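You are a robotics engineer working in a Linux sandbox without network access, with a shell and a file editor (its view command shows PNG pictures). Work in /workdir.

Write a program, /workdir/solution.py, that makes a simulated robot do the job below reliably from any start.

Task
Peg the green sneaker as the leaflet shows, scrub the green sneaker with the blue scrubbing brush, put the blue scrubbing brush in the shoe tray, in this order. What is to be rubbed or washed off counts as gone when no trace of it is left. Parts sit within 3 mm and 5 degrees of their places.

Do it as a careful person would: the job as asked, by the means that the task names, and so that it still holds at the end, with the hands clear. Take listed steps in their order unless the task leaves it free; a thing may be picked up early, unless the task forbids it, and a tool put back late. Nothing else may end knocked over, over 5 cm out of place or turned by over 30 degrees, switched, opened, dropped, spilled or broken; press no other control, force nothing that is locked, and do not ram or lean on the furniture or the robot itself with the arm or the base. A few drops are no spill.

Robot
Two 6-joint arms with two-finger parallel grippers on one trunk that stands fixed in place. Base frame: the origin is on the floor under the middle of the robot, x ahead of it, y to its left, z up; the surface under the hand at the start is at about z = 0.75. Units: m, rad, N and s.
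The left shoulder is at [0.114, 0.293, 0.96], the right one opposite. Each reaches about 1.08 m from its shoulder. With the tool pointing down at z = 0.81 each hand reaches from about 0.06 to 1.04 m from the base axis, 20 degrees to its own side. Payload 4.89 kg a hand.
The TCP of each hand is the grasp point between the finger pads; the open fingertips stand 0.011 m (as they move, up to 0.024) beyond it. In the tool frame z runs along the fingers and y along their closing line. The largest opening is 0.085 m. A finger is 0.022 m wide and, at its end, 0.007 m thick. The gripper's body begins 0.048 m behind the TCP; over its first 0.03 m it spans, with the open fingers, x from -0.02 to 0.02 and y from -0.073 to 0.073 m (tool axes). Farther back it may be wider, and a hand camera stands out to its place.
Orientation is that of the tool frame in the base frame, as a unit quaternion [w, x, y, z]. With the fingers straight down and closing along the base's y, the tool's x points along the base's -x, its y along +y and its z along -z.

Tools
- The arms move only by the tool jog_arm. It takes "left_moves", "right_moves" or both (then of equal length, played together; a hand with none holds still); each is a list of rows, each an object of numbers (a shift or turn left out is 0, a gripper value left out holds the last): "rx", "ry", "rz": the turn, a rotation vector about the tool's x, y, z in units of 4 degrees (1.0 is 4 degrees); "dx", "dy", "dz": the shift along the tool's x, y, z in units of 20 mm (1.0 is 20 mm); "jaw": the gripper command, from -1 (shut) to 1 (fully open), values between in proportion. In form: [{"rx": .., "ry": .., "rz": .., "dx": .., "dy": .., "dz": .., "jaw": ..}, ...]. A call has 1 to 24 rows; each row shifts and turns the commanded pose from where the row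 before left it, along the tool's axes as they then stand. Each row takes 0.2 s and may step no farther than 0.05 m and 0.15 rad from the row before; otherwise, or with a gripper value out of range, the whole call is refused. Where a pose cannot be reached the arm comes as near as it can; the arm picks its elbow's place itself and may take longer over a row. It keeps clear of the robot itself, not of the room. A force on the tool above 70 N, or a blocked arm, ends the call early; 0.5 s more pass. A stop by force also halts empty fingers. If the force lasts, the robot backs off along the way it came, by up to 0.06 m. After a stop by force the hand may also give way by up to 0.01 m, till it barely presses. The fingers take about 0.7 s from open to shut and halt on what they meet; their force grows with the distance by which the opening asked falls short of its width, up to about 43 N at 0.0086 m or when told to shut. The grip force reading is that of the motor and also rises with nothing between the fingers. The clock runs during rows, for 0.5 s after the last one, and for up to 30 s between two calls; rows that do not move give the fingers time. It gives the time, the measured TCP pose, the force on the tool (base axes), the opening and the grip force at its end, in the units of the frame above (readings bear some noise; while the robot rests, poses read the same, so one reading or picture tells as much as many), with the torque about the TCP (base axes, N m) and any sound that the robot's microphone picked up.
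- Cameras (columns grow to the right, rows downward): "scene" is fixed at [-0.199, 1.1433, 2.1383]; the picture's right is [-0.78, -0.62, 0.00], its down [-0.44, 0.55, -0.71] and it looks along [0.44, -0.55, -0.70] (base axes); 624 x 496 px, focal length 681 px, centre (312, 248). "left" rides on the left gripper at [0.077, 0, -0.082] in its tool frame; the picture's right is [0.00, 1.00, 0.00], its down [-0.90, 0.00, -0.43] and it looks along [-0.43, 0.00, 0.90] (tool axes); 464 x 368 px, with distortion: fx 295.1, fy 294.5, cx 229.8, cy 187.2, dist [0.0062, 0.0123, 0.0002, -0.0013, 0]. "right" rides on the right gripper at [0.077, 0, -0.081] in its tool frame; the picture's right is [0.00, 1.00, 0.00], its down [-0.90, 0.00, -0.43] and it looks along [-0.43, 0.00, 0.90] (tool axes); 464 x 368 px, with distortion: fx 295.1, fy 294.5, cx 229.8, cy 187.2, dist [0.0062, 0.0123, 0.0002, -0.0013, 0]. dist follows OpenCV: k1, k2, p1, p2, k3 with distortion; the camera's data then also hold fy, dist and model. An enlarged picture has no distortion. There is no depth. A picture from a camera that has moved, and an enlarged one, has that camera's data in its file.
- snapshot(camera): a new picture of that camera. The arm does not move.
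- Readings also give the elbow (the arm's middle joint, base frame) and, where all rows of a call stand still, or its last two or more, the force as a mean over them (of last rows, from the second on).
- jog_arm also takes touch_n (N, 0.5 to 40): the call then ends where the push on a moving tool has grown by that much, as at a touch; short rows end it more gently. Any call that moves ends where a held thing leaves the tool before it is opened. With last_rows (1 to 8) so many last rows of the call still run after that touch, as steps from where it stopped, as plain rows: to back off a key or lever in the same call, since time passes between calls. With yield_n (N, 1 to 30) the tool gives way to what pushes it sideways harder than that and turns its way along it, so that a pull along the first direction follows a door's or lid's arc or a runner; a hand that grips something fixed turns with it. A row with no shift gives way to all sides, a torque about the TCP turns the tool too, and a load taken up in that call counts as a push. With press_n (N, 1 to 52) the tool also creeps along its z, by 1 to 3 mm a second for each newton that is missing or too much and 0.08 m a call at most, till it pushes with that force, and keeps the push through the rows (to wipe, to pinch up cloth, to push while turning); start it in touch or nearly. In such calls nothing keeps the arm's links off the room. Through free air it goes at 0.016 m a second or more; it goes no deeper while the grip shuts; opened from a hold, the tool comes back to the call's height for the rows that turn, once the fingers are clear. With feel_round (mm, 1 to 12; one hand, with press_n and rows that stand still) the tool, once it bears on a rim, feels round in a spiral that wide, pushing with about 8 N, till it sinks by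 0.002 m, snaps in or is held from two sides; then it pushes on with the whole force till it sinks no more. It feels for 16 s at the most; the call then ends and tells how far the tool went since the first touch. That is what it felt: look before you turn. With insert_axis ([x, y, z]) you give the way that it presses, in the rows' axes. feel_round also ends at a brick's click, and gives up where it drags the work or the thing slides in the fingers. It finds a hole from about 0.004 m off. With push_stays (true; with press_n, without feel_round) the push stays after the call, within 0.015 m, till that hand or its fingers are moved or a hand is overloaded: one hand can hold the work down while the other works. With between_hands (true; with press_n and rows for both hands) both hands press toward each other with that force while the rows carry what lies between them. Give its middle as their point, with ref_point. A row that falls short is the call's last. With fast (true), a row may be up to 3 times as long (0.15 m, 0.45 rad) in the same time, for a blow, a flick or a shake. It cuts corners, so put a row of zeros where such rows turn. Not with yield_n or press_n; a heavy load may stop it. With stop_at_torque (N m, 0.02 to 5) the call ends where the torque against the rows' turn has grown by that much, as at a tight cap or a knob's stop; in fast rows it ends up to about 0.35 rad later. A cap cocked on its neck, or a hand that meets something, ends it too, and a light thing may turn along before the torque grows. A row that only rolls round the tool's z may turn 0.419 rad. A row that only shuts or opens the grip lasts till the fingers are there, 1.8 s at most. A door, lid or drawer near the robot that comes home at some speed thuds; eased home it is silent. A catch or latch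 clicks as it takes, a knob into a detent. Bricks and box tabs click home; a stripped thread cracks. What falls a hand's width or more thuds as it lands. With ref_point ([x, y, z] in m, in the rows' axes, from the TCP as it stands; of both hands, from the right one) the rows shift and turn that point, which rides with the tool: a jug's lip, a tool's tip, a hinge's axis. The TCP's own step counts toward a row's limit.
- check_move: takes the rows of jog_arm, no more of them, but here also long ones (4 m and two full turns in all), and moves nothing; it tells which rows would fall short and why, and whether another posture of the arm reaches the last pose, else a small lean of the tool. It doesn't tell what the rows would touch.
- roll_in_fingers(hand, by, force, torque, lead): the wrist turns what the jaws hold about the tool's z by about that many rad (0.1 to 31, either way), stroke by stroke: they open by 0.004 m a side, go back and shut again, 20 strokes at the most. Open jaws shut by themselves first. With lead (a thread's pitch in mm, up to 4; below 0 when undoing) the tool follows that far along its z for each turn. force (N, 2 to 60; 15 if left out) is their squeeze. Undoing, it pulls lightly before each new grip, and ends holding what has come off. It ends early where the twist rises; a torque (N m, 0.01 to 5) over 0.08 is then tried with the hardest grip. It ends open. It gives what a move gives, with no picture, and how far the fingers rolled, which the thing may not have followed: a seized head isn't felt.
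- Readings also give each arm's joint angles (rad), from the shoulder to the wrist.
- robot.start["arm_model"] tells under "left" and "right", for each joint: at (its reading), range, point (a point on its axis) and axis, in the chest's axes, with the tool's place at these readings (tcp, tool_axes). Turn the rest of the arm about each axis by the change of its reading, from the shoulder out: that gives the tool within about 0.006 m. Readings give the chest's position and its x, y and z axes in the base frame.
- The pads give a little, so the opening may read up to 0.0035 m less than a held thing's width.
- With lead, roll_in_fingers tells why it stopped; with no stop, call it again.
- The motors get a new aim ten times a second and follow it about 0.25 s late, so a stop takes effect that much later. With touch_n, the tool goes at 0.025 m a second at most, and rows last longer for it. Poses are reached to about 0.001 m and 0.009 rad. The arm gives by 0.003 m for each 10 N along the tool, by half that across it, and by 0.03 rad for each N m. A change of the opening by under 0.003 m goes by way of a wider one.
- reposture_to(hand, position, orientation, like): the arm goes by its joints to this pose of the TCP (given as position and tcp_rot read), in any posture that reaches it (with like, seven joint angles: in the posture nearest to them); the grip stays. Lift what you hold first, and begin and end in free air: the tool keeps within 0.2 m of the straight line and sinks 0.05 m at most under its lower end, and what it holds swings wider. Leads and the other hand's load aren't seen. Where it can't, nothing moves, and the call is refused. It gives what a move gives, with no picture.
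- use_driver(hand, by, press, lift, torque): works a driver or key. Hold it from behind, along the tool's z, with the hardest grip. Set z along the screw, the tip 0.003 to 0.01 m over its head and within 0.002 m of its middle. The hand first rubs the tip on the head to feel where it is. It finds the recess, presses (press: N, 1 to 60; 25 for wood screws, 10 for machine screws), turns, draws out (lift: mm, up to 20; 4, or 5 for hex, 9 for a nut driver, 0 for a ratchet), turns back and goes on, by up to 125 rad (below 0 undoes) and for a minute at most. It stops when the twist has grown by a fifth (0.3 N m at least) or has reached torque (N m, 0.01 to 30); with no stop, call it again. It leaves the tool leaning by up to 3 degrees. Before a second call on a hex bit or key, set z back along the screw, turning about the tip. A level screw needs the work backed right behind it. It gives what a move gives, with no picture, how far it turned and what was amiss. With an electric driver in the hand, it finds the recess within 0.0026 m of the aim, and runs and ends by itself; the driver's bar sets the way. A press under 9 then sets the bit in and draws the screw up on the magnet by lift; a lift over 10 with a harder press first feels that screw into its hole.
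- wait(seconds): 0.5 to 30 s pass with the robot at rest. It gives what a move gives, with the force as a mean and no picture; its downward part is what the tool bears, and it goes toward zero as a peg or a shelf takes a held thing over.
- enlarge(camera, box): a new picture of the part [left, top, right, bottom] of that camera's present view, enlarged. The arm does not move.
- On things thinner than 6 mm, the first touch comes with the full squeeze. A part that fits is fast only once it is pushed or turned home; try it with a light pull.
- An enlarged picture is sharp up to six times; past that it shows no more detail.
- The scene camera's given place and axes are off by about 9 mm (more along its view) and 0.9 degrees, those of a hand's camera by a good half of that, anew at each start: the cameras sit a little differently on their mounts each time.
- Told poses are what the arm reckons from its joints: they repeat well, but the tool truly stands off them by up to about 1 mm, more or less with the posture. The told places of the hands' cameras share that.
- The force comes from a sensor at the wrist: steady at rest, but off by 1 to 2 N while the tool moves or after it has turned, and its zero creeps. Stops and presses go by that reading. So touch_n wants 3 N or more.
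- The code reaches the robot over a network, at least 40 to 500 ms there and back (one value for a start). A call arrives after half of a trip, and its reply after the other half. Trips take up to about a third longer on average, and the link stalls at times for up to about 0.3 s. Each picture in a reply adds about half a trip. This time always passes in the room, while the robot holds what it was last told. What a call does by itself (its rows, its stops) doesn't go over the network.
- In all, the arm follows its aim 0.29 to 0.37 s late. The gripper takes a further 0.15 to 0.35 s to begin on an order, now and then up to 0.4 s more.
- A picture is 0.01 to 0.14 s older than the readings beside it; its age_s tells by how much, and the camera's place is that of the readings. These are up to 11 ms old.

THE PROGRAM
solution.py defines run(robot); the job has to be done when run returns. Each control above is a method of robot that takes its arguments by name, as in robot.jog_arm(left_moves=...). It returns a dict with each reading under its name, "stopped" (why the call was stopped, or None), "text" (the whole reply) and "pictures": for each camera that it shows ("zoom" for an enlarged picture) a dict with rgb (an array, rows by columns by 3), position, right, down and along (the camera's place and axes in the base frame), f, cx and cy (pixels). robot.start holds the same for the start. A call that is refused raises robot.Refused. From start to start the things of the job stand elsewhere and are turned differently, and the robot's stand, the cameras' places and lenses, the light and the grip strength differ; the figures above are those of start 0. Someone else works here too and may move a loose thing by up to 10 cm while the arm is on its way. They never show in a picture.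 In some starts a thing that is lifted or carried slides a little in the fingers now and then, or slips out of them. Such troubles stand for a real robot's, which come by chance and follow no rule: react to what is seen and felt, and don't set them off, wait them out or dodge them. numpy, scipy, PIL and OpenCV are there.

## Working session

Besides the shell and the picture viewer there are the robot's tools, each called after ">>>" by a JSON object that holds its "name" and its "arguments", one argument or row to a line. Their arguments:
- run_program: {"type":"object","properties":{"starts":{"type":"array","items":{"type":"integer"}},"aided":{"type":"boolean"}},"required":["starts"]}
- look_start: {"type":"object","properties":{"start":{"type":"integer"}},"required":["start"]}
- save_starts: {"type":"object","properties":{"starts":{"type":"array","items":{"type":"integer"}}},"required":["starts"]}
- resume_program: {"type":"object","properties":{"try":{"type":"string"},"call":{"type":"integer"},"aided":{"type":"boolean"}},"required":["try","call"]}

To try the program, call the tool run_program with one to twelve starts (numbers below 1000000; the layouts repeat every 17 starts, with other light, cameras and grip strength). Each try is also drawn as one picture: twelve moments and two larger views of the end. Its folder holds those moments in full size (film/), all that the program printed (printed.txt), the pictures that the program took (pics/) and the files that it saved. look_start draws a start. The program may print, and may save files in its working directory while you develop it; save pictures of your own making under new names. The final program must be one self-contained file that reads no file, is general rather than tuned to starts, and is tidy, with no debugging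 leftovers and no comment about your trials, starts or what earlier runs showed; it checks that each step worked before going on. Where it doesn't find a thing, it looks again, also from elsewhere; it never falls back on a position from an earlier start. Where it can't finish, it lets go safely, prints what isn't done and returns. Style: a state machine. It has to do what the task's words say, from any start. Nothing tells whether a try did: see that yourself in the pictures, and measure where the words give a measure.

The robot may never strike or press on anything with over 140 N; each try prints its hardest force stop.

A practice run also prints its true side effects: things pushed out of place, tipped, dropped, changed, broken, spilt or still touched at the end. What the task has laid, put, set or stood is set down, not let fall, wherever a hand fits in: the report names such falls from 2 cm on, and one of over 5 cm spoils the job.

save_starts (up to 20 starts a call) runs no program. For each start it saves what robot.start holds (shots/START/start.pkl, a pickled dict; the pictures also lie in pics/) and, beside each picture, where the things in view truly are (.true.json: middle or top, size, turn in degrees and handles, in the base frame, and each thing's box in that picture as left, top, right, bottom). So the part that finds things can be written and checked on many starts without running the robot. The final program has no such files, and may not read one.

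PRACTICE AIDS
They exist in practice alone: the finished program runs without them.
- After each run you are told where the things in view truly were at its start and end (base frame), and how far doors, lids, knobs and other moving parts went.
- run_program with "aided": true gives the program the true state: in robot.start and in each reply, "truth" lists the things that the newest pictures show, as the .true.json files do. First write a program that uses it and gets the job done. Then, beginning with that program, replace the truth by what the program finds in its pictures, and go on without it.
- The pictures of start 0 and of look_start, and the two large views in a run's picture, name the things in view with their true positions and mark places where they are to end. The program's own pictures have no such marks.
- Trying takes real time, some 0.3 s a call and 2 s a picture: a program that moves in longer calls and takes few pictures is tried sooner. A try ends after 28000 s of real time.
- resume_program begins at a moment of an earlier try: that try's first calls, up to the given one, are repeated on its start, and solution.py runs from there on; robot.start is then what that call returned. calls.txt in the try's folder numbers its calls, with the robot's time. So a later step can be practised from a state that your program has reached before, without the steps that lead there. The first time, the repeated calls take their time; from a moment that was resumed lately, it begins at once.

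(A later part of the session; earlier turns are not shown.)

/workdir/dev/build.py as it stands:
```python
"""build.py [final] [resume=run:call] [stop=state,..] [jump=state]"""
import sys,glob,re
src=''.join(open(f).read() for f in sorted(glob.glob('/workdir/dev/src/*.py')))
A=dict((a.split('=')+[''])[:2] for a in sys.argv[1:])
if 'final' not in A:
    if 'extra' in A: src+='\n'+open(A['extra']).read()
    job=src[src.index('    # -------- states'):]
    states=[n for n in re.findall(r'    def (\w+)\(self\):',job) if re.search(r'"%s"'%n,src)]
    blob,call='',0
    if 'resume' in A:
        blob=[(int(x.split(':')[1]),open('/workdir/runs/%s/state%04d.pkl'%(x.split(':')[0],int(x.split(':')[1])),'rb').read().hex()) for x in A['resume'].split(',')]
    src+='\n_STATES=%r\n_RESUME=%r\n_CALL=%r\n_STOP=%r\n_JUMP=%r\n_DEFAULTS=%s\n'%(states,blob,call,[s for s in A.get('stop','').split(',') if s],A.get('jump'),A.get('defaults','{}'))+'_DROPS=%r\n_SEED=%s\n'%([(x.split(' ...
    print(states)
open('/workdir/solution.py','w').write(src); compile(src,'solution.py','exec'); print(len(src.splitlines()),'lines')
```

```bash
cd /workdir/dev; python build.py final; wc -l src/*.py; cat src/e_job.py
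```

```text
1367 lines
  103 src/a_head.py
  144 src/b_shapes.py
  252 src/c_vision.py
  198 src/d_hand.py
  670 src/e_job.py
 1367 total
# ---------------------------------------------------------------- the job

# Where on the table to look first.
TRAY_AREA, CRADLE_AREA = shift(650, 420, 800), shift(610, 70, 760)
RACK_AREA, BRUSH_AREA = shift(820, 170, 770), shift(570, -420, 760)
SHOULDER = shift(114, 293, 960)
LEFT_HOME, RIGHT_HOME = shift(520, 330, 1080) @ down(), shift(430, -560, 1080) @ down()

# The viewpoints from which the left camera is calibrated: place, distance, heading, lean, roll.
TOUR = [(TRAY_AREA, 460, 0, -5), (TRAY_AREA, 300, 70, 10), (TRAY_AREA, 290, 0, 22), (TRAY_AREA, 300, -70, 10),
        (RACK_AREA, 300, -80, 0, 12), (RACK_AREA, 300, 0, 15), (shift(700, 200, 760), 500, 0, -5)]
# Further looks for a thing that isn't seen: shift in x and y, distance as a multiple, heading, lean.
SWEEP = [(0, 0, 1, 0, -5), (-60, 0, 1.2, -30, 0), (0, -130, 1, 0, 0), (0, 130, 1, 0, 0),
         (100, 0, 1, 0, 8), (-130, 0, 1, 0, -10)]

# The leaflet's places in the cradle's frame.
BAR_PLACES = [shift(x, 0, 4) @ turn(z=90) for x in (51, -100)]
SNEAKER_PLACE = shift(0, -2.8, 22)
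PEG_PLACES = {name: shift(x, y, SOCKET_TOP) for name, (x, y) in SOCKETS.items()}
BAR_REST = shift(-45, 10, 4) @ turn(z=90)      # where a bar can lie between the pins
BRUSH_REST = shift(330, -60)                   # where both hands reach the brush, beyond the cradle's end
# The way round the sneaker to each socket: a point to pass, the side from which to come, and the
# turn that keeps the wrist and the camera on that side.
PEG_ROUTES = {"heel": ((-185, 130), (-9, 0), 0), "toe": ((180, 65), (9, 0), 180), "lace": ((45, 125), (5, 8), 220)}

# The tool's pose in the frame of the thing that it holds.
BAR_GRIP = shift(z=25) @ down()
SNEAKER_GRIP = shift(71, -44, 65) @ turn(x=2) @ down(-4)
SNEAKER_HELD = shift(71, -48.4, 71) @ turn(x=5, y=-1.4) @ down(-4)   # once it has settled between the pads
HANDLE_GRIP = shift(10, 0, 25) @ down(180)
HEAD_GRIP = shift(BRUSH_HEAD, 0, 27) @ down(180, 17) @ shift(z=-15)
HANDOVER = shift(-30, -330, 1070) @ turn(x=110) @ down()   # the right tool's pose; x counts from the cradle's

# A lane is a row of stations of the brush on the sneaker: x, y, height, lean toward the toe and
# toward the laces, and how far the head's middle lies heelward of the station. The brush rubs to and
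# fro as it goes, and so many times more at the end. Strokes toward the toe would swing the sneaker's
# forefoot on its bar, so there the brush is only pulled, toward the heel.
Lane = namedtuple("Lane", "stations rubs", defaults=[0])
LANES = {
    "heel": [Lane([(-30, -42, 94, -12, 0, 0), (-55, -42, 89, -7, 0, 0), (-100, -42, 83, -10, 0, 0),
                   (-115, -44, 79, -17, 0, -3), (-128, -44, 74, -29, 0, -8)], 4)],
    "forefoot": 3 * [
        Lane([(119, -40, 93, 28, 3, -14), (119, -40, 93, 28, 3, 8), (105, -40, 99, 19, 3, 8),
              (85, -42, 104, 8, 2, 8), (60, -42, 108, 0, 1, 8), (35, -42, 106, -7, 1, 8), (5, -42, 101, -13, 0, 8)]),
        Lane([(119, -37, 92, 28, 6, -14), (119, -37, 92, 28, 7, 8), (95, -31, 98, 12, 14, 8),
              (60, -28, 101, 2, 14, 8), (25, -22, 100, -5, 12, 8), (0, -12, 95, -5, 10, 8)])],
    "side": [Lane([(-5, -10, 94, -5, 10, 0), (-30, -8, 91, -5, 6, 0), (-70, -12, 88, -7, 2, 0)], 1)],
    "groove": [Lane([(-45, -22, 89, -7, -8, 0), (-95, -22, 82, -11, -8, 0), (-118, -22, 76, -20, -8, 0)], 7)],
    "collar": [Lane([(-75, 29, 87, -6, 0, 0), (-85, 30, 86, -8, 0, 0), (-105, 30, 80, -19, 0, 0),
                     (-120, 30, 74, -30, 0, 0), (-126, 29, 69, -38, 0, -2)], 4)]}
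SCRUB_FORCE, STROKE = 3.0, 9.0

STEPS = ["pegging the sneaker", "scrubbing the sneaker", "putting the brush in the tray"]
# Where to go on after a setback that leaves the hands empty; other states are simply tried again.
EMPTY_HANDED = {
    "take_bar": "check_bars", "set_bar": "check_bars", "retrieve_bar": "check_bars",
    "check_sneaker": "retrieve_sneaker", "take_sneaker": "check_sneaker", "lay_sneaker": "retrieve_sneaker",
    "take_peg": "check_pegs", "set_peg": "check_pegs", "retrieve_peg": "check_pegs", "stand_peg": "retrieve_peg",
    **dict.fromkeys(["hand_over", "scrub", "inspect", "stow", "check_tray"], "retrieve_brush")}
MOST_VISITS, MOST_SETBACKS = 20, 7   # of one state


def peg_grip(height, lean):
    """The grip whose fingertips lie on a peg's axis, at a height over its shoulder."""
    return shift(z=height) @ down(0, lean) @ shift(z=-24)


def grips_across(peg, depth, openings, places):
    """Grips across a lying peg whose fingertips reach a depth past its axis; the least slanted come first."""
    slants = sorted(itertools.product((0, 28, -28), (0, 16, -16, 30, -30)), key=norm)
    return [(facing(peg @ shift(x, 0, 11) @ down(0, *slant)) @ turn(z=half_turn) @ shift(z=depth - 22), opening)
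            for slant, half_turn, opening, x in itertools.product(slants, (0, 180), openings, places)]


def facing(tool):
    """Of a grip and its half turn, the one that keeps the wrist near the middle of its range."""
    return tool if -135 < heading_of(tool) < 45 else tool @ turn(z=180)


class Job:
    """The state machine. Each state does one step, checks it and names the next state."""

    def __init__(self, robot):
        self.whereabouts = []                # the last entry is where to look for a thing that is lost
        self.left = Hand(robot, "left", LEFT_HOME, self.whereabouts)
        self.right = Hand(robot, "right", RIGHT_HOME, self.whereabouts)
        self.troubles = (Setback, robot.Refused)
        # The last known poses of the things.
        self.cradle, self.sneaker, self.tray = CRADLE_AREA, TRAY_AREA, TRAY_AREA
        self.bar, self.peg, self.brush = RACK_AREA, RACK_AREA, BRUSH_AREA
        self.rack = RACK_AREA                # where the last peg was taken from
        self.spares = []                     # the bars or pegs that were left in the rack
        self.felt = []                       # points at which the hand met something on its way to a fallen part
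        self.grip = None                     # the tool's pose in the frame of what it holds
        self.filled, self.place = [], None   # the places done and the one in work
        self.taken = 0                       # how many of the places should be done by now
        self.allowance = np.zeros(2)         # for the sneaker's shift as it is set down
        self.lanes = sum(LANES.values(), [])
        self.undone = list(STEPS)
        self.visits, self.setbacks = Counter(), Counter()

    # -------- finding and seating

    def find(self, hand, shape, near, distance, span=150, wanted=lambda pose: True, count=5):
        """Look, from one viewpoint after another, for things of a shape. Returns them and the view."""
        for x, y, farther, heading, lean in SWEEP:
            target = shift(x, y) @ near
            view = hand.look_at(target, distance * farther, heading, lean)
            found = [pose for pose in detect(view, shape, target, span, count) if wanted(pose)]
            if found:
                return found, view
        raise Setback("what was looked for wasn't seen")

    def find_fallen(self, shapes, distance):
        """Look from two sides for a thing that may lie askew. Returns its shape, its pose and the views."""
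        hand, near = self.left, self.whereabouts[-1]

        def likeliest(fits, need):
            fits = [(shape, pose, share) for shape, pose, share in fits if share >= need * shape.need
                    and tilt_of(pose) < (30 if shape is PEG else 50) and self.is_astray(pose)]
            return sorted(fits, key=lambda entry: apart(entry[1], near) / 400 - entry[2])

        for x, y, farther, heading, lean in SWEEP:
            target = shift(x, y) @ at_height(near, TABLE + 20)
            view = hand.look_at(target, distance * farther, heading, lean)
            roughs = likeliest(detect_askew(view, shapes, target, 150), 0.75)[:8]
            if roughs:
                views = [view, hand.look_at(roughs[0][1], distance, heading - 75, 15)]
                fits = [(shape, *fit(views, shape, pose, ASKEW, 12)) for shape, pose, _ in roughs]
                for shape, pose, _ in likeliest(fits, 1):
                    if pose[2, 3] > TABLE - (24 if shape is BRUSH_DOWN else 6):
                        return shape, pose, views
        raise Setback("what has fallen wasn't seen")

    def find_cradle(self):
        (self.cradle, *_), view = self.find(self.left, CRADLE, self.cradle, 350)
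        return view

    def follow_cradle(self, view):
        self.cradle = next(iter(detect(view, CRADLE, self.cradle, 120)), self.cradle)

    def find_sneaker(self, on_bars):
        shape = SNEAKER._replace(base=TABLE + 22) if on_bars else SNEAKER
        (sneaker, *_), view = self.find(self.left, shape, at_height(self.sneaker, 830), 320, 180)
        return sneaker, view

    def find_tray(self):
        (self.tray, *_), view = self.find(self.left, TRAY, at_height(self.tray, 760), 400)
        return view

    def is_loose(self, pose):
        return all(apart(pose, self.cradle @ place) > 12 for place in self.filled)

    def is_astray(self, pose):
        """Whether a pose is neither that of a part in its place nor that of the fence."""
        x, y = (inv(self.cradle) @ pose)[:2, 3]
        on_fence = abs(x) < 134 and abs(y + 95) < 12
        return self.is_loose(pose) and not on_fence and all(apart(pose, spare) > 12 for spare in self.spares)

    def obstacles(self, body):
        """Points on the tops of the things round a fallen part; the others of its kind have this body."""
        pins = np.concatenate([apply(place, box((-55, 55), (0,), (12,))) for place in BAR_PLACES])
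        lines = [rectangle(*CRADLE_RIM), FENCE[[3, 7]], *pins[:, None]]
        lines += [ring(x, y, SOCKET_TOP, 11) for x, y in SOCKETS.values()]
        lines += [apply(pose, body) for pose in self.filled + [inv(self.cradle) @ spare for spare in self.spares]]
        if self.tray is not TRAY_AREA:
            lines += [apply(inv(self.cradle) @ self.tray, rectangle(*TRAY_RIM))]
        if close_to(self.sneaker, self.cradle, 60, 20):
            lines += [apply(place, rectangle(166, 30, 18)) for place in BAR_PLACES]
            lines += [apply(SNEAKER_PLACE, line) for line in [SNEAKER_OUTLINE, *(line for line, _ in SNEAKER_LINES)]]
        return np.concatenate([apply(self.cradle, resample(line, 5)) for line in lines] + self.felt)

    def best_grip(self, grips, points):
        """Of some grips and openings in the order of their merit, the first within reach that has room."""
        for grip, opening in sorted(grips, key=lambda entry: -min(room(*entry, points), 2))[:25]:
            if self.left.reaches(*self.left.way_to(grip @ shift(z=-120)), grip):
                return grip, opening
        raise Setback("the fallen part is out of reach")

    def reach_in(self, grip, opening):
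        """Come in slowly along the fingers, up to 9 mm past a grip; what is met too soon is kept in mind."""
        hand, start = self.left, grip @ shift(z=-120)
        hand.open(opening)
        hand.travel(start)
        if hand.touch(grip @ shift(z=9), 5) > 15:
            self.felt.append(apply(hand.feel(), box(range(-30, 31, 5), (0,), (0, 10, 20))))
            hand.move(start, step=15)
            raise Setback("the left hand met something on its way down")

    def take_fallen(self, grip, opening, least, most):
        self.reach_in(grip, opening)
        self.left.grip(least, most)
        self.felt = []

    def drag_free(self, peg, points):
        """Press a lying peg down between the fingertips and draw it away from what is beside it."""
        hand, axis = self.left, apply(peg, box(range(-35, 56, 10), (0,), (11,)))
        steps = sorted(box(range(-24, 25, 6), range(-24, 25, 6), (0,)), key=norm)
        step = max(steps, key=lambda step: min(norm(((axis + step)[:, None] - points)[..., :2], axis=2).min(), 32))
        self.reach_in(*self.best_grip(grips_across(peg, -10, (8,), (0, -20, 20)), points))
        hand.press(rows_along([hand.aim, shift(*step) @ hand.aim], 4, 2), 5)
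        hand.move(hand.aim @ shift(z=-120), step=15)

    def hover_over(self, hand, shape, pose, grip_for, height, opening, doubt=6):
        """Bring the open hand over a thing and see it there once more. Returns its pose."""
        hand.open(opening)
        hand.travel(shift(z=height) @ grip_for(pose))
        seen, share = fit([hand.look()], shape, pose, reach=doubt)
        if share < shape.need or not close_to(seen, pose, doubt + 2, 10):
            raise Setback("the thing is no longer where it was seen")
        return seen

    def in_hand(self, shape, slack, slides=(0,), sinks=(0,), in_view=0.3):
        """See how the thing lies in the left hand's fingers, in which it may have slid or swung."""
        view, best, most = self.left.look(), None, 0.0
        for pitch in (0, -8, 8, -16, 16, -24, 24):
            for slide, sink in itertools.product(slides, sinks):
                start = view.tool @ turn(y=pitch) @ inv(self.grip) @ shift(slide, 0, -sink)
                pose, share = fit([view], shape, start, slack, 5.0, in_view, spot(self.grip))
                if share > most + 0.03:
                    best, most = pose, share
            if most > 0.75:
                break
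        if most < 0.45:
            raise Setback("what the hand holds isn't seen in it")
        self.grip = inv(best) @ view.tool
        return best

    def seat(self, goal, depth):
        """Lower a part, which goes on by a depth, and push it home."""
        hand = self.left
        above = shift(z=depth + 9) @ goal
        downward = {"insert_axis": (-goal[2, :3]).tolist()}
        hand.move(above, step=10)
        hand.touch(shift(z=-8) @ goal, 5)
        if depth / 2 < hand.pose[2, 3] - goal[2, 3] < depth + 6:
            hand.press([{}] * 4, 12, feel_round=4, **downward)
        if hand.pose[2, 3] - goal[2, 3] > depth / 2:
            hand.move(above, step=10)
            raise Setback("the part doesn't go home")
        hand.press([{}] * 6, 12, **downward)

    # -------- states: the bars

    def survey(self):
        self.right.park()
        self.left.calibrate(TOUR)
        self.find_cradle()
        self.left.correct_height(self.cradle[2, 3] - TABLE)
        return "check_bars"

    def check_bars(self):
        view = self.find_cradle()
        self.filled, self.place = [], None
        for place in BAR_PLACES[::-1]:
            pose, share = fit([view], BAR, self.cradle @ place)
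            if share >= BAR.need and close_to(pose, self.cradle @ place, 2.5, 2):
                self.filled.append(place)
            else:
                self.place = place
        if self.place is None:
            self.filled, self.taken = [], 0
            return "check_sneaker"
        return "retrieve_bar" if len(self.filled) < self.taken else "take_bar"

    def take_bar(self):
< truncated lines 275-366 >
...abs(swing)) + 1, 100)]
            if not close_to(self.sneaker, place, 80, 30):
                way.append(place @ shift(-150, 14, 66))
            way += [place @ shift(0, 12, 60), place @ shift(0, 4, 20)]
        for self.sneaker in way:
            hand.move(self.sneaker @ self.grip, step=22 if self.sneaker[2, 3] > TABLE + 60 else 9)
            self.in_hand(SNEAKER, (2.5, 1.5, 4, 2, 12, 3), in_view=0.07)
        self.sneaker = place
        hand.move(place @ shift(z=10) @ self.grip, step=8)
        if hand.touch(shift(z=-8) @ place @ self.grip, 7) > 16:
            raise Setback("the sneaker met something over the bars")
        hand.release(OPEN, 60)
        return "check_sneaker"

    # -------- states: the pegs

    def check_pegs(self):
        view = self.left.look_at(self.cradle @ shift(z=60), 330, -10, 15)
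        self.follow_cradle(view)
        self.filled, self.place = [], None
        for name, place in reversed(PEG_PLACES.items()):
            pose, share = fit([view], PEG, self.cradle @ place, (5, 5, 5, 2, 2, 0.01), in_view=0.2)
            if share >= 0.35 and norm((pose - self.cradle @ place)[:3, 3]) < 4:
                self.filled.append(place)
            else:
                self.place = name
        if self.place is not None:
            return "retrieve_peg" if len(self.filled) < self.taken else "take_peg"
        self.mark_done(STEPS[0])
        return "take_brush" if STEPS[2] in self.undone else "done"

    def take_peg(self):
        hand = self.left
        pegs, _ = self.find(hand, PEG, RACK_AREA @ shift(50), 330, 180, wanted=self.is_loose, count=6)
        *self.spares, peg = sorted(pegs, key=lambda pose: apart(pose, SHOULDER))
        heading = turn(z=np.degrees(np.arctan2(*(peg - SHOULDER)[1::-1, 3])))
        for lean in (8, 14, 20, 26):
            self.grip = peg_grip(46 if self.place == "lace" else 34, lean)
            if hand.reaches(*(shift(15, 0, z) @ spot(peg) @ heading @ self.grip for z in (55, 0))):
                break

        def grip_for(pose):
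            return shift(*pose[:2, 3], PEG.base) @ heading @ self.grip

        hand.take(grip_for(self.hover_over(hand, PEG, peg, grip_for, 68, 36)), 42, 18, 25)
        self.rack, self.taken = hand.aim @ inv(self.grip), len(self.filled) + 1
        hand.move(shift(z=26) @ hand.aim, step=8)
        hand.move(shift(-50, 0, 22) @ hand.aim, step=25)
        return "set_peg"

    def set_peg(self):
        """Carry the peg low, round the sneaker, to its socket."""
        hand, (by, aside, side) = self.left, PEG_ROUTES[self.place]
        place = self.cradle @ PEG_PLACES[self.place] @ turn(z=side)
        beside = self.cradle @ shift(*aside, 48) @ inv(self.cradle) @ place
        if apart(hand.aim, place) > 40:
            passing = spot(self.cradle @ shift(*by, SOCKET_TOP + 48)) @ turn(z=yaw_of(self.rack))
            hand.move(passing @ self.grip, step=30)
        hand.move(beside @ self.grip, step=30)
        self.peg_in_hand()
        hand.move(beside @ self.grip, step=10)
        self.seat(place @ self.grip, 18.5)
        if apart(self.peg_in_hand(), place) > 5:
            hand.move(shift(z=40) @ hand.aim, step=8)
            self.find_cradle()
            raise Setback("the peg is beside its socket")
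        hand.release(30, 75)
        return "check_pegs"

    def retrieve_peg(self):
        """Take up a fallen peg. Unless it stands on its pin, lay it in the tray, pin away from the robot."""
        hand = self.left
        self.find_tray()
        shape, peg, views = self.find_fallen((PEG, LYING_PEG), 300)
        points = self.obstacles(PEG_BODY)
        if shape is PEG:
            self.grip = peg_grip(46, 8)
            grips = [(peg @ turn(z=heading) @ self.grip @ shift(z=-9), 34) for heading in (0, -45, 45, -90, 90)]
            self.take_fallen(*self.best_grip(grips, points), 18, 25)
            hand.move(shift(z=48) @ hand.aim, step=10)
            return "set_peg"
        rest = shift(*self.tray[:2, 3], TABLE + 4) @ turn(z=-45)
        peg = unrolled(peg, 11)
        peg = max(peg, peg @ turn(z=180), key=lambda pose: pin_contrast(views, pose))
        if close_to(peg, rest, 50, 12):
            self.peg = level(peg, TABLE + 4)
            return "stand_peg"
        if peg[2, 3] < TABLE + 11 and tilt_of(peg) < 5:
            peg = level(peg, TABLE + 3)
        floor = apply(at_height(spot(peg), TABLE + 2), box(range(-64, 65, 4), range(-64, 65, 4), (0,)))
        grip = self.best_grip(grips_across(peg, 3, (36, 30), (0, -14, 14, -27, 27)), np.r_[points, floor])
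        if room(*grip, np.r_[points, floor]) < 0.5:
            self.drag_free(peg, points)
        else:
            self.take_fallen(*grip, 18, 25)
            carried = inv(peg) @ hand.aim
            hand.move(hand.aim @ shift(z=-110), step=15)
            hand.set_down(rest @ carried, 935)
        return "retrieve_peg"

    def stand_peg(self):
        """Grip the lying peg aslant; half a turn of the wrist stands it up, to go back into the rack."""
        hand, self.grip = self.left, peg_grip(32, 45)

        def grip_for(pose):
            return level(pose, TABLE + 4) @ PEG_LYING_DOWN @ turn(z=180) @ self.grip

        hand.take(grip_for(self.hover_over(hand, LYING_PEG, self.peg, grip_for, 60, 40)), 25, 18, 25)
        hand.move(shift(z=90) @ hand.aim, step=15)
        hand.move(hand.aim @ turn(z=90), hand.aim @ turn(z=180), step=30)
        hand.travel(shift(-45, 0, 48) @ self.rack @ self.grip, 890, step=25)
        self.peg_in_hand()
        self.seat(self.rack @ self.grip, 18.5)
        hand.open(34)
        hand.move(hand.aim @ shift(z=-50), step=15)
        self.taken = len(self.filled)
        return "take_peg"

    def peg_in_hand(self):
        return self.in_hand(PEG, (1.5, 0.7, 12, 0.7, 1.5, 0.01), sinks=(0, 8, 16))

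    # -------- states: the brush

    def take_brush(self):
        """The right hand takes the brush, which lies with its bristles up, by the handle."""
        hand = self.right
        self.whereabouts.append(self.brush)
        if self.setbacks["take_brush"] >= 2:
            return "retrieve_brush"
        self.find_tray()
        (brush, *_), _ = self.find(hand, BRUSH_UP, self.brush, 430, 200)
        brush = self.hover_over(hand, BRUSH_UP, brush, lambda pose: level(pose, TABLE) @ HANDLE_GRIP, 110, 52, 16)
        self.brush = level(brush, TABLE)
        hand.take(self.brush @ HANDLE_GRIP, 35, 14, 27)
        return "hand_over"

    def hand_over(self):
        """The right hand turns the brush over and the left takes it by the head."""
        left, right, meeting = self.left, self.right, shift(self.cradle[0, 3]) @ HANDOVER
        if right.aim[2, 3] < CLEAR:
            right.move(shift(z=40) @ right.aim, step=15)
            right.travel(at_height(spot(meeting), CLEAR) @ down(), step=30)
        right.move(meeting, step=35)
        brush = right.aim @ inv(HANDLE_GRIP) @ FLIP
        left.open(70)
        left.move(shift(600, 0, 1100) @ down(), brush @ HEAD_GRIP @ shift(z=-100))
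        view = left.look()
        starts = [brush @ shift(10, 0, 24) @ turn(y=pitch) @ shift(slide - 10, 0, -24)
                  for slide in (0, -12, 12) for pitch in (0, -12, 12)]
        brush, share = max((fit([view], BRUSH_DOWN, start, (10, 3, 2, 3, 6, 2)) for start in starts),
                           key=lambda entry: entry[1])
        if share < 0.5:
            raise Setback("the brush isn't seen in the right hand")
        left.move(brush @ HEAD_GRIP @ shift(z=-30), step=20)
        if left.touch(brush @ HEAD_GRIP, 4) > 5:
            raise Setback("the fingers met something before the brush")
        left.grip(42, 52)
        self.grip, left.put_back_at = HEAD_GRIP, self.place_in_tray() @ HEAD_GRIP
        right.open(50)
        right.move(right.aim @ shift(z=-70), step=25)
        left.move(shift(600, -50, 1050) @ down(), step=30)
        right.move(spot(right.aim) @ down(), RIGHT_HOME, within=np.inf)
        return "scrub"

    def retrieve_brush(self):
        """Take up a fallen brush; if the hand that needs it can't reach it, the other lays it where both can."""
        self.right.park()
        shape, brush, views = self.find_fallen((BRUSH_UP, BRUSH_DOWN), 380)
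        if shape is BRUSH_DOWN:
            brush = brush @ shift(z=18)
        up = bristles_up(views, brush)
        hand, other = (self.right, self.left) if up else (self.left, self.right)
        grip = brush @ HANDLE_GRIP if up else brush @ shift(z=-18) @ HEAD_GRIP
        self.left.park()
        if not hand.reaches(*hand.way_to(grip)):
            grip = facing(brush @ HANDLE_GRIP)
            other.open(45)
            other.travel(shift(z=80) @ grip)
            other.take(grip, 35, 14, 27, short=8)
            other.set_down(self.cradle @ BRUSH_REST @ shift(z=0 if up else 16) @ inv(brush) @ other.aim)
            return "retrieve_brush"
        hand.open(45 if up else 70)
        hand.travel(shift(z=80) @ grip)
        hand.take(grip, 35, *((14, 27) if up else (42, 52)), short=8)
        if up:
            return "hand_over"
        self.grip, hand.put_back_at = HEAD_GRIP, self.place_in_tray() @ HEAD_GRIP
        return "scrub" if STEPS[1] in self.undone else "stow"

    def scrub(self):
        hand, (seen, _) = self.left, self.find_sneaker(on_bars=True)
        if not close_to(seen, self.sneaker, 3, 2):
            self.sneaker = seen
        while self.lanes:
            stations, rubs = self.lanes[0]
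            hand.travel(self.on_sneaker(stations[0], lift=25), 935, step=35, within=15)
            self.brush_in_hand()
            hand.move(self.on_sneaker(stations[0], lift=9), step=15)
            if hand.touch(self.on_sneaker(stations[0], lift=-14), 3, 3) < 1:
                raise Setback("the bristles met nothing")
            if rubs:
                stops = [stations[0]] * 4 + list(resample(stations, 3)) + [stations[-1]] * 4 * rubs
                poses = list(map(self.on_sneaker, stops, itertools.cycle((0, STROKE, 0, -STROKE))))
            else:
                poses = [self.on_sneaker(stop) for stop in [stations[0], *resample(stations, 13)]]
            stopped = hand.press(rows_along(poses, 45, 8), SCRUB_FORCE)
            hand.move(hand.aim @ shift(z=-25), step=20)
            if stopped:
                raise Setback(stopped)
            self.lanes.pop(0)
        return "inspect"

    def inspect(self):
        """Look at both ends of the sneaker, past the brush's handle, for what is left of the suds."""
        hand, heading = self.left, yaw_of(self.sneaker) + 90
        views = []
        for (x, y, aside), roll in itertools.product(((-85, -3, -80), (70, -25, 80)), (-18, 15)):
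            target = self.sneaker @ shift(x, y, 85)
            hand.travel(hand.viewpoint(target, 240, heading, 0, roll) @ shift(y=aside))
            views.append(hand.look_closely(target))
        sneaker, share = fit(views, SNEAKER, self.sneaker, in_view=0.2)
        if share < SNEAKER.need:
            raise Setback("the sneaker is no longer where it was")
        self.sneaker = sneaker
        self.lanes = [lane for name, suds in suds_left(views, sneaker).items() if suds > 1 for lane in LANES[name]]
        if not self.lanes:
            self.mark_done(STEPS[1])
        elif self.visits["inspect"] > 3:
            self.lanes = []
        return "scrub" if self.lanes else "stow"

    def stow(self):
        """Lay the brush in the middle of the tray."""
        self.find_tray()
        hand, place = self.left, self.place_in_tray()
        hand.travel(shift(z=50) @ place @ self.grip, step=30)
        self.brush_in_hand()
        hand.set_down(place @ self.grip, 0)
        return "check_tray"

    def check_tray(self):
        view, place = self.find_tray(), self.place_in_tray()
        brush = next(iter(detect(view, BRUSH_DOWN, place, 100)), None)
        if brush is None or not close_to(brush, place, 35, 20):
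            raise Setback("the brush isn't seen in the tray")
        self.mark_done(STEPS[2])
        return "check_sneaker"

    def on_sneaker(self, station, stroke=0.0, lift=0.0):
        """The tool's pose that puts the bristles on a station. The brush is let settle by a few degrees."""
        x, y, z, toeward, laceward, off = station
        head = level(self.sneaker, TABLE + 22) @ shift(x, y, z) @ turn(y=toeward) @ turn(x=-laceward) @ turn(z=-90)
        settled = turn(y=-np.clip(untwist(inv(HEAD_GRIP) @ self.grip)[4], -8, 8))
        return head @ shift(-BRUSH_HEAD, -stroke - off, lift) @ self.grip @ settled

    def brush_in_hand(self):
        return self.in_hand(BRUSH_DOWN, (8, 1, 3, 2, 6, 3), (0, -8, 8, -16, 16), (0, 6))

    def place_in_tray(self):
        return shift(*self.tray[:2, 3], TABLE + 4) @ turn(z=wrap(yaw_of(self.tray), 180, 180))

    # -------- running

    def mark_done(self, step):
        self.undone = [other for other in self.undone if other != step]

    def put_back(self):
        """Set down whatever the hands hold where it is safe."""
        for hand, other in itertools.permutations((self.right, self.left)):
            if hand.holding:
                with contextlib.suppress(*self.troubles):
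                    other.park()
                    hand.set_down(hand.put_back_at)
                self.taken = len(self.filled)

    def recover(self, state):
        """After a setback: try again with what is held, then put it back; lift empty hands clear."""
        for hand in (self.right, self.left):
            with contextlib.suppress(*self.troubles):
                hand.jog([{}])
        if state.startswith(("take", "retrieve", "stand")) or self.setbacks[state] % 2 == 0:
            self.put_back()
        if self.left.holding or self.right.holding:
            return "scrub" if state == "hand_over" and self.left.holding else state
        for hand in (self.right, self.left):
            if hand.pose[2, 3] < CLEAR:
                with contextlib.suppress(*self.troubles):
                    hand.move(shift(z=40) @ hand.aim, step=15)
        return EMPTY_HANDED.get(state, state)

    def run(self):
        state = "survey"
        while state != "done" and self.visits[state] < MOST_VISITS and self.setbacks[state] < MOST_SETBACKS:
            self.visits[state] += 1
            try:
                state = getattr(self, state)()
            except self.troubles as trouble:
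                print(f"Setback in {state}: {trouble}")
                self.setbacks[state] += 1
                state = self.recover(state)
        self.put_back()
        for hand in (self.left, self.right):
            with contextlib.suppress(*self.troubles):
                if hand.holding:
                    hand.lower(at_height(hand.aim, TABLE))
                hand.travel(hand.first_pose, within=np.inf)
        if state != "done" and not self.undone:
            self.undone = STEPS[:1]
        print("Not done: " + "; ".join(self.undone) if self.undone else "The job is done.")


def run(robot):
    Job(robot).run()
```

```bash
cd /workdir/dev; cat src/d_hand.py; cat src/a_head.py
```

```text
# ---------------------------------------------------------------- moving

CLEAR = 950.0   # an empty hand passes over the things on the table at this height
OPEN = 85.0


class Setback(Exception):
    """A step didn't work out."""


def heading_of(tool):
    return wrap(np.degrees(np.arctan2(-tool[0, 1], tool[1, 1])), 20)


def at_height(tool, z):
    return shift(z=z - tool[2, 3]) @ tool


def rows_along(poses, step, swing):
    """Rows of jog_arm that go straight from pose to pose."""
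    rows = []
    for a, b in zip(poses, poses[1:]):
        way = untwist(inv(a) @ b)
        count = int(max(norm(way[:3]) / step, norm(way[3:]) / swing)) + 1
        for index in range(count):
            along = Rotation.from_rotvec(-way[3:] * index / count, degrees=True).apply(way[:3])
            values = np.r_[along / 20, way[3:] / 4] / count
            rows.append(dict(zip(("dx", "dy", "dz", "rx", "ry", "rz"), values.tolist())))
    return rows


def room(tool, opening, points):
    """How far the gripper and its camera stay from some points as they come in along the fingers."""
    local, half = apply(inv(tool), points), opening / 2
    local[:, 1] = abs(local[:, 1])
    parts = [((-11, -11), (11, half + 8, 22)), ((-16, -40), (16, half + 34, -19)),
             ((-38, -40), (38, 73, -48)), ((0, -40), (105, 35, -58))]
    return min(np.c_[low - local[:, :2], local - high].max(1).min() for low, high in parts)


class Hand:
    """One arm with its gripper and camera."""

    def __init__(self, robot, side, home, whereabouts):
        self.robot, self.side, self.home, self.whereabouts = robot, side, home, whereabouts
        self.read(robot.start)
        self.aim = self.first_pose = self.pose
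        self.mount = inv(self.pose) @ camera_pose(robot.start["pictures"][side])
        self.correction = np.eye(4)
        self.holding, self.put_back_at = False, None

    def read(self, reply):
        w, x, y, z = reply[self.side + "_tcp_rot"]
        self.pose = frame(Rotation.from_quat([x, y, z, w]).as_matrix(),
                          1000 * np.asarray(reply[self.side + "_position"]))
        self.gap = 1000 * reply[self.side + "_finger_gap"]
        self.force, self.torque = (np.asarray(reply[self.side + key]) for key in ("_contact_force", "_moment"))
        self.fell_short = "out of reach" in reply.get("text", "")

    def note_empty(self):
        self.holding = False
        self.whereabouts.append(self.pose)

    def jog(self, rows, **options):
        """Play rows as far as the arm reaches; returns why they were stopped, if they were."""
        for first in range(0, len(rows), 24):
            reply = self.robot.jog_arm(**{self.side + "_moves": rows[first:first + 24]}, **options)
            self.read(reply)
            if self.holding and self.gap < 6:
                self.aim = self.pose
                self.note_empty()
                raise Setback(f"the {self.side} hand lost what it held")
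            if reply["stopped"] or self.fell_short:
                return reply["stopped"]
        return None

    def reaches(self, *goals):
        rows = rows_along([self.aim, *goals], 2000, 90)
        return "fall short" not in self.robot.check_move(**{self.side + "_moves": rows})["text"]

    def move(self, *goals, step=45.0, within=0.0):
        """Go through free air along straight lines; a corner just out of reach is cut."""
        for _ in range(len(goals) + 1):
            stopped = self.jog(rows_along([self.aim, *goals], step, 2 + step / 7.5))
            off = untwist(inv(goals[-1]) @ self.pose)
            if not stopped and norm(off[:3]) < 4 and norm(off[3:]) < 2.5:
                self.aim = goals[-1] @ twist(0.3 * off)
                return
            self.aim = self.pose
            if stopped or norm(self.force) > (25 if self.fell_short else 14):
                raise Setback(stopped or f"something is in the {self.side} hand's way")
            misses = [norm((goal - self.pose)[:3, 3]) for goal in goals]
            if min(misses) > 60:
                break
            goals = goals[np.argmin(misses) + 1:] or goals[-1:]
        if norm(off[:3]) > within:
            raise Setback(f"the {self.side} hand can't get where it has to")

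    def way_to(self, goal, height=CLEAR):
        """The way up to a safe height, across, and down to a goal, turning within the wrist's range."""
        start, end = (at_height(pose, max(pose[2, 3], height)) for pose in (self.aim, goal))
        way = [start] if self.aim[2, 3] < height - 3 else []
        swing = heading_of(end) - heading_of(start)
        if abs(swing) > 150:
            way.append(shift(*(end - start)[:3, 3] / 2) @ spot(start) @ turn(z=swing / 2) @ inv(spot(start)) @ start)
        return way + ([end, goal] if goal[2, 3] < height - 3 else [goal])

    def travel(self, goal, height=CLEAR, **options):
        self.move(*self.way_to(goal, height), **options)

    def park(self):
        self.travel(self.home, within=np.inf)

    def touch(self, goal, force=4.0, step=5.0):
        """Go slowly till something is met; returns how far short of the goal that was."""
        self.jog(rows_along([self.aim, goal], step, 2), touch_n=force)
        self.aim = self.pose
        return norm(self.pose[:3, 3] - goal[:3, 3])

    def press(self, rows, force, **options):
        stopped = self.jog(rows, press_n=force, **options)
        self.aim = self.pose
        return stopped

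    def feel(self):
        """Where the hand bears on something, from the torque of a light push."""
        force, torque = self.force, self.torque
        self.press([{}] * 5, 8)
        push, moment = np.array([self.force - force, self.torque - torque]) @ self.pose[:3, :3]
        x, y = 1000 * np.array([-moment[1], moment[0]]) / min(push[2], -4)
        return self.pose @ shift(x, y, np.interp(np.hypot(x, y), (35, 45), (20, -55)))

    def open(self, width):
        if self.holding:
            self.note_empty()
        self.jog([{"jaw": 2 * width / OPEN - 1}])

    def take(self, grip, height, least, most, short=4.0):
        """Come down on a thing from a height and grip it."""
        self.move(shift(z=height) @ grip, step=18)
        if self.touch(grip, 5) > short:
            raise Setback(f"the {self.side} hand met something on its way down")
        self.grip(least, most)

    def release(self, width, height=50.0):
        self.open(width)
        self.move(shift(z=height) @ self.aim, step=15, within=height)

    def lower(self, goal):
        """Lower what the hand holds till it stands, and let go."""
        self.touch(goal, 3.5, 4)
        self.release(min(self.gap + 14, OPEN))

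    def set_down(self, goal, height=CLEAR):
        self.travel(shift(z=30) @ goal, height, step=25, within=20)
        self.lower(shift(z=-10) @ goal)

    def grip(self, least, most):
        """Shut the fingers on something of a known width."""
        self.jog([{"jaw": -1.0}])
        width = self.gap
        if not least < width < most:
            self.open(min(OPEN, most + 8))
            raise Setback(f"the {self.side} hand shut to {width:.0f} mm, not on the thing")
        self.holding, self.put_back_at = True, self.pose

    def viewpoint(self, target, distance, heading=0.0, lean=0.0, roll=0.0):
        """The pose from which a place lies in the part of the picture that the fingers leave free."""
        tool = down(heading, lean, roll)
        sight = tool @ self.mount @ turn(x=12) @ shift(z=distance)
        return shift(*(target[:3, 3] - sight[:3, 3])) @ tool

    def look(self):
        picture = self.robot.snapshot(camera=self.side)["pictures"][self.side]
        return View(picture, self.correction, self.mount, self.gap)

    def look_closely(self, target):
        """An enlarged picture of what lies round a place."""
        view, half = self.look(), np.array([100, 80])
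        middle = np.clip(view.project(target[:3, 3]), half, view.rgb.shape[1::-1] - half)
        reply = self.robot.enlarge(camera=self.side, box=np.r_[middle - half, middle + half].astype(int).tolist())
        return View(reply["pictures"]["zoom"], self.correction, self.mount, self.gap)

    def look_at(self, target, *viewpoint):
        self.travel(self.viewpoint(target, *viewpoint), within=np.inf)
        return self.look()

    def calibrate(self, tour):
        """Learn how the camera sits on its mount from a tour of viewpoints."""
        self.correction, matches = calibrate([self.look_at(*stop) for stop in tour])
        if matches < 100:
            raise Setback(f"the {self.side} camera's pictures have too little in common")

    def correct_height(self, error):
        """The tour leaves the camera's place along the fingers in doubt; a known height settles it."""
        self.correction = inv(self.mount) @ shift(z=error) @ self.mount @ self.correction


"""Peg the green sneaker in its cradle, scrub it, and lay the brush in the shoe tray.

Lengths are in millimetres and angles in degrees; a pose is a 4 x 4 matrix in the base frame.
Things are found by fitting their outlines to the pictures of the two hand cameras.
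"""
import contextlib
import itertools
from collections import Counter, namedtuple

import cv2
import numpy as np
from numpy.linalg import inv, norm
from scipy.optimize import least_squares
from scipy.spatial.transform import Rotation

TABLE = 750.0


# ---------------------------------------------------------------- poses

def frame(rotation, position):
    pose = np.eye(4)
    pose[:3, :3], pose[:3, 3] = rotation, position
    return pose


def shift(x=0.0, y=0.0, z=0.0):
    return frame(np.eye(3), (x, y, z))


def twist(step):
    """The pose of a shift step[:3] and a rotation vector step[3:]."""
    return frame(Rotation.from_rotvec(step[3:], degrees=True).as_matrix(), step[:3])


def untwist(pose):
    return np.r_[pose[:3, 3], Rotation.from_matrix(pose[:3, :3]).as_rotvec(degrees=True)]


def turn(x=0.0, y=0.0, z=0.0):
    return twist(np.array([0, 0, 0, x, y, z], float))


def down(heading=0.0, lean=0.0, roll=0.0):
    """Fingers down and closing across the heading; a lean brings the wrist back."""
    return turn(z=heading) @ turn(x=roll) @ turn(y=180 - lean)


def spot(pose):
    return shift(*pose[:3, 3])


def level(pose, z):
    return shift(*pose[:2, 3], z) @ turn(z=yaw_of(pose))


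def unrolled(pose, height):
    """The pose of a rod, whose axis lies at a height over its origin, with its roll taken out."""
    pitch = -np.degrees(np.arcsin(pose[2, 0]))
    return spot(pose @ shift(z=height)) @ turn(z=yaw_of(pose)) @ turn(y=pitch) @ shift(z=-height)


def yaw_of(pose):
    return np.degrees(np.arctan2(pose[1, 0], pose[0, 0]))


def tilt_of(pose):
    return np.degrees(np.arccos(np.clip(pose[2, 2], -1, 1)))


def wrap(angle, middle=0.0, period=360.0):
    return (angle - middle + period / 2) % period + middle - period / 2


def apply(pose, points):
    return np.asarray(points, float) @ pose[:3, :3].T + pose[:3, 3]


def apart(a, b):
    """The level distance between two poses."""
    return norm(a[:2, 3] - b[:2, 3])


def close_to(a, b, distance, angle, period=360.0):
    return apart(a, b) < distance and abs(wrap(yaw_of(a) - yaw_of(b), 0, period)) < angle


def resample(path, step):
    """The rows of a path, with more between them wherever they lie over a step apart."""
    path = np.asarray(path, float)
    pieces = [np.linspace(a, b, int(norm(b - a) / step) + 1, endpoint=False) for a, b in zip(path, path[1:])]
    return np.concatenate([*pieces, path[-1:]])


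def box(x, y, z):
    return np.array(list(itertools.product(x, y, z)), float)


def ring(x, y, z, radius, count=16):
    angle = np.linspace(0, 2 * np.pi, count + 1)
    return np.c_[x + radius * np.cos(angle), y + radius * np.sin(angle), np.full(count + 1, z)]
```

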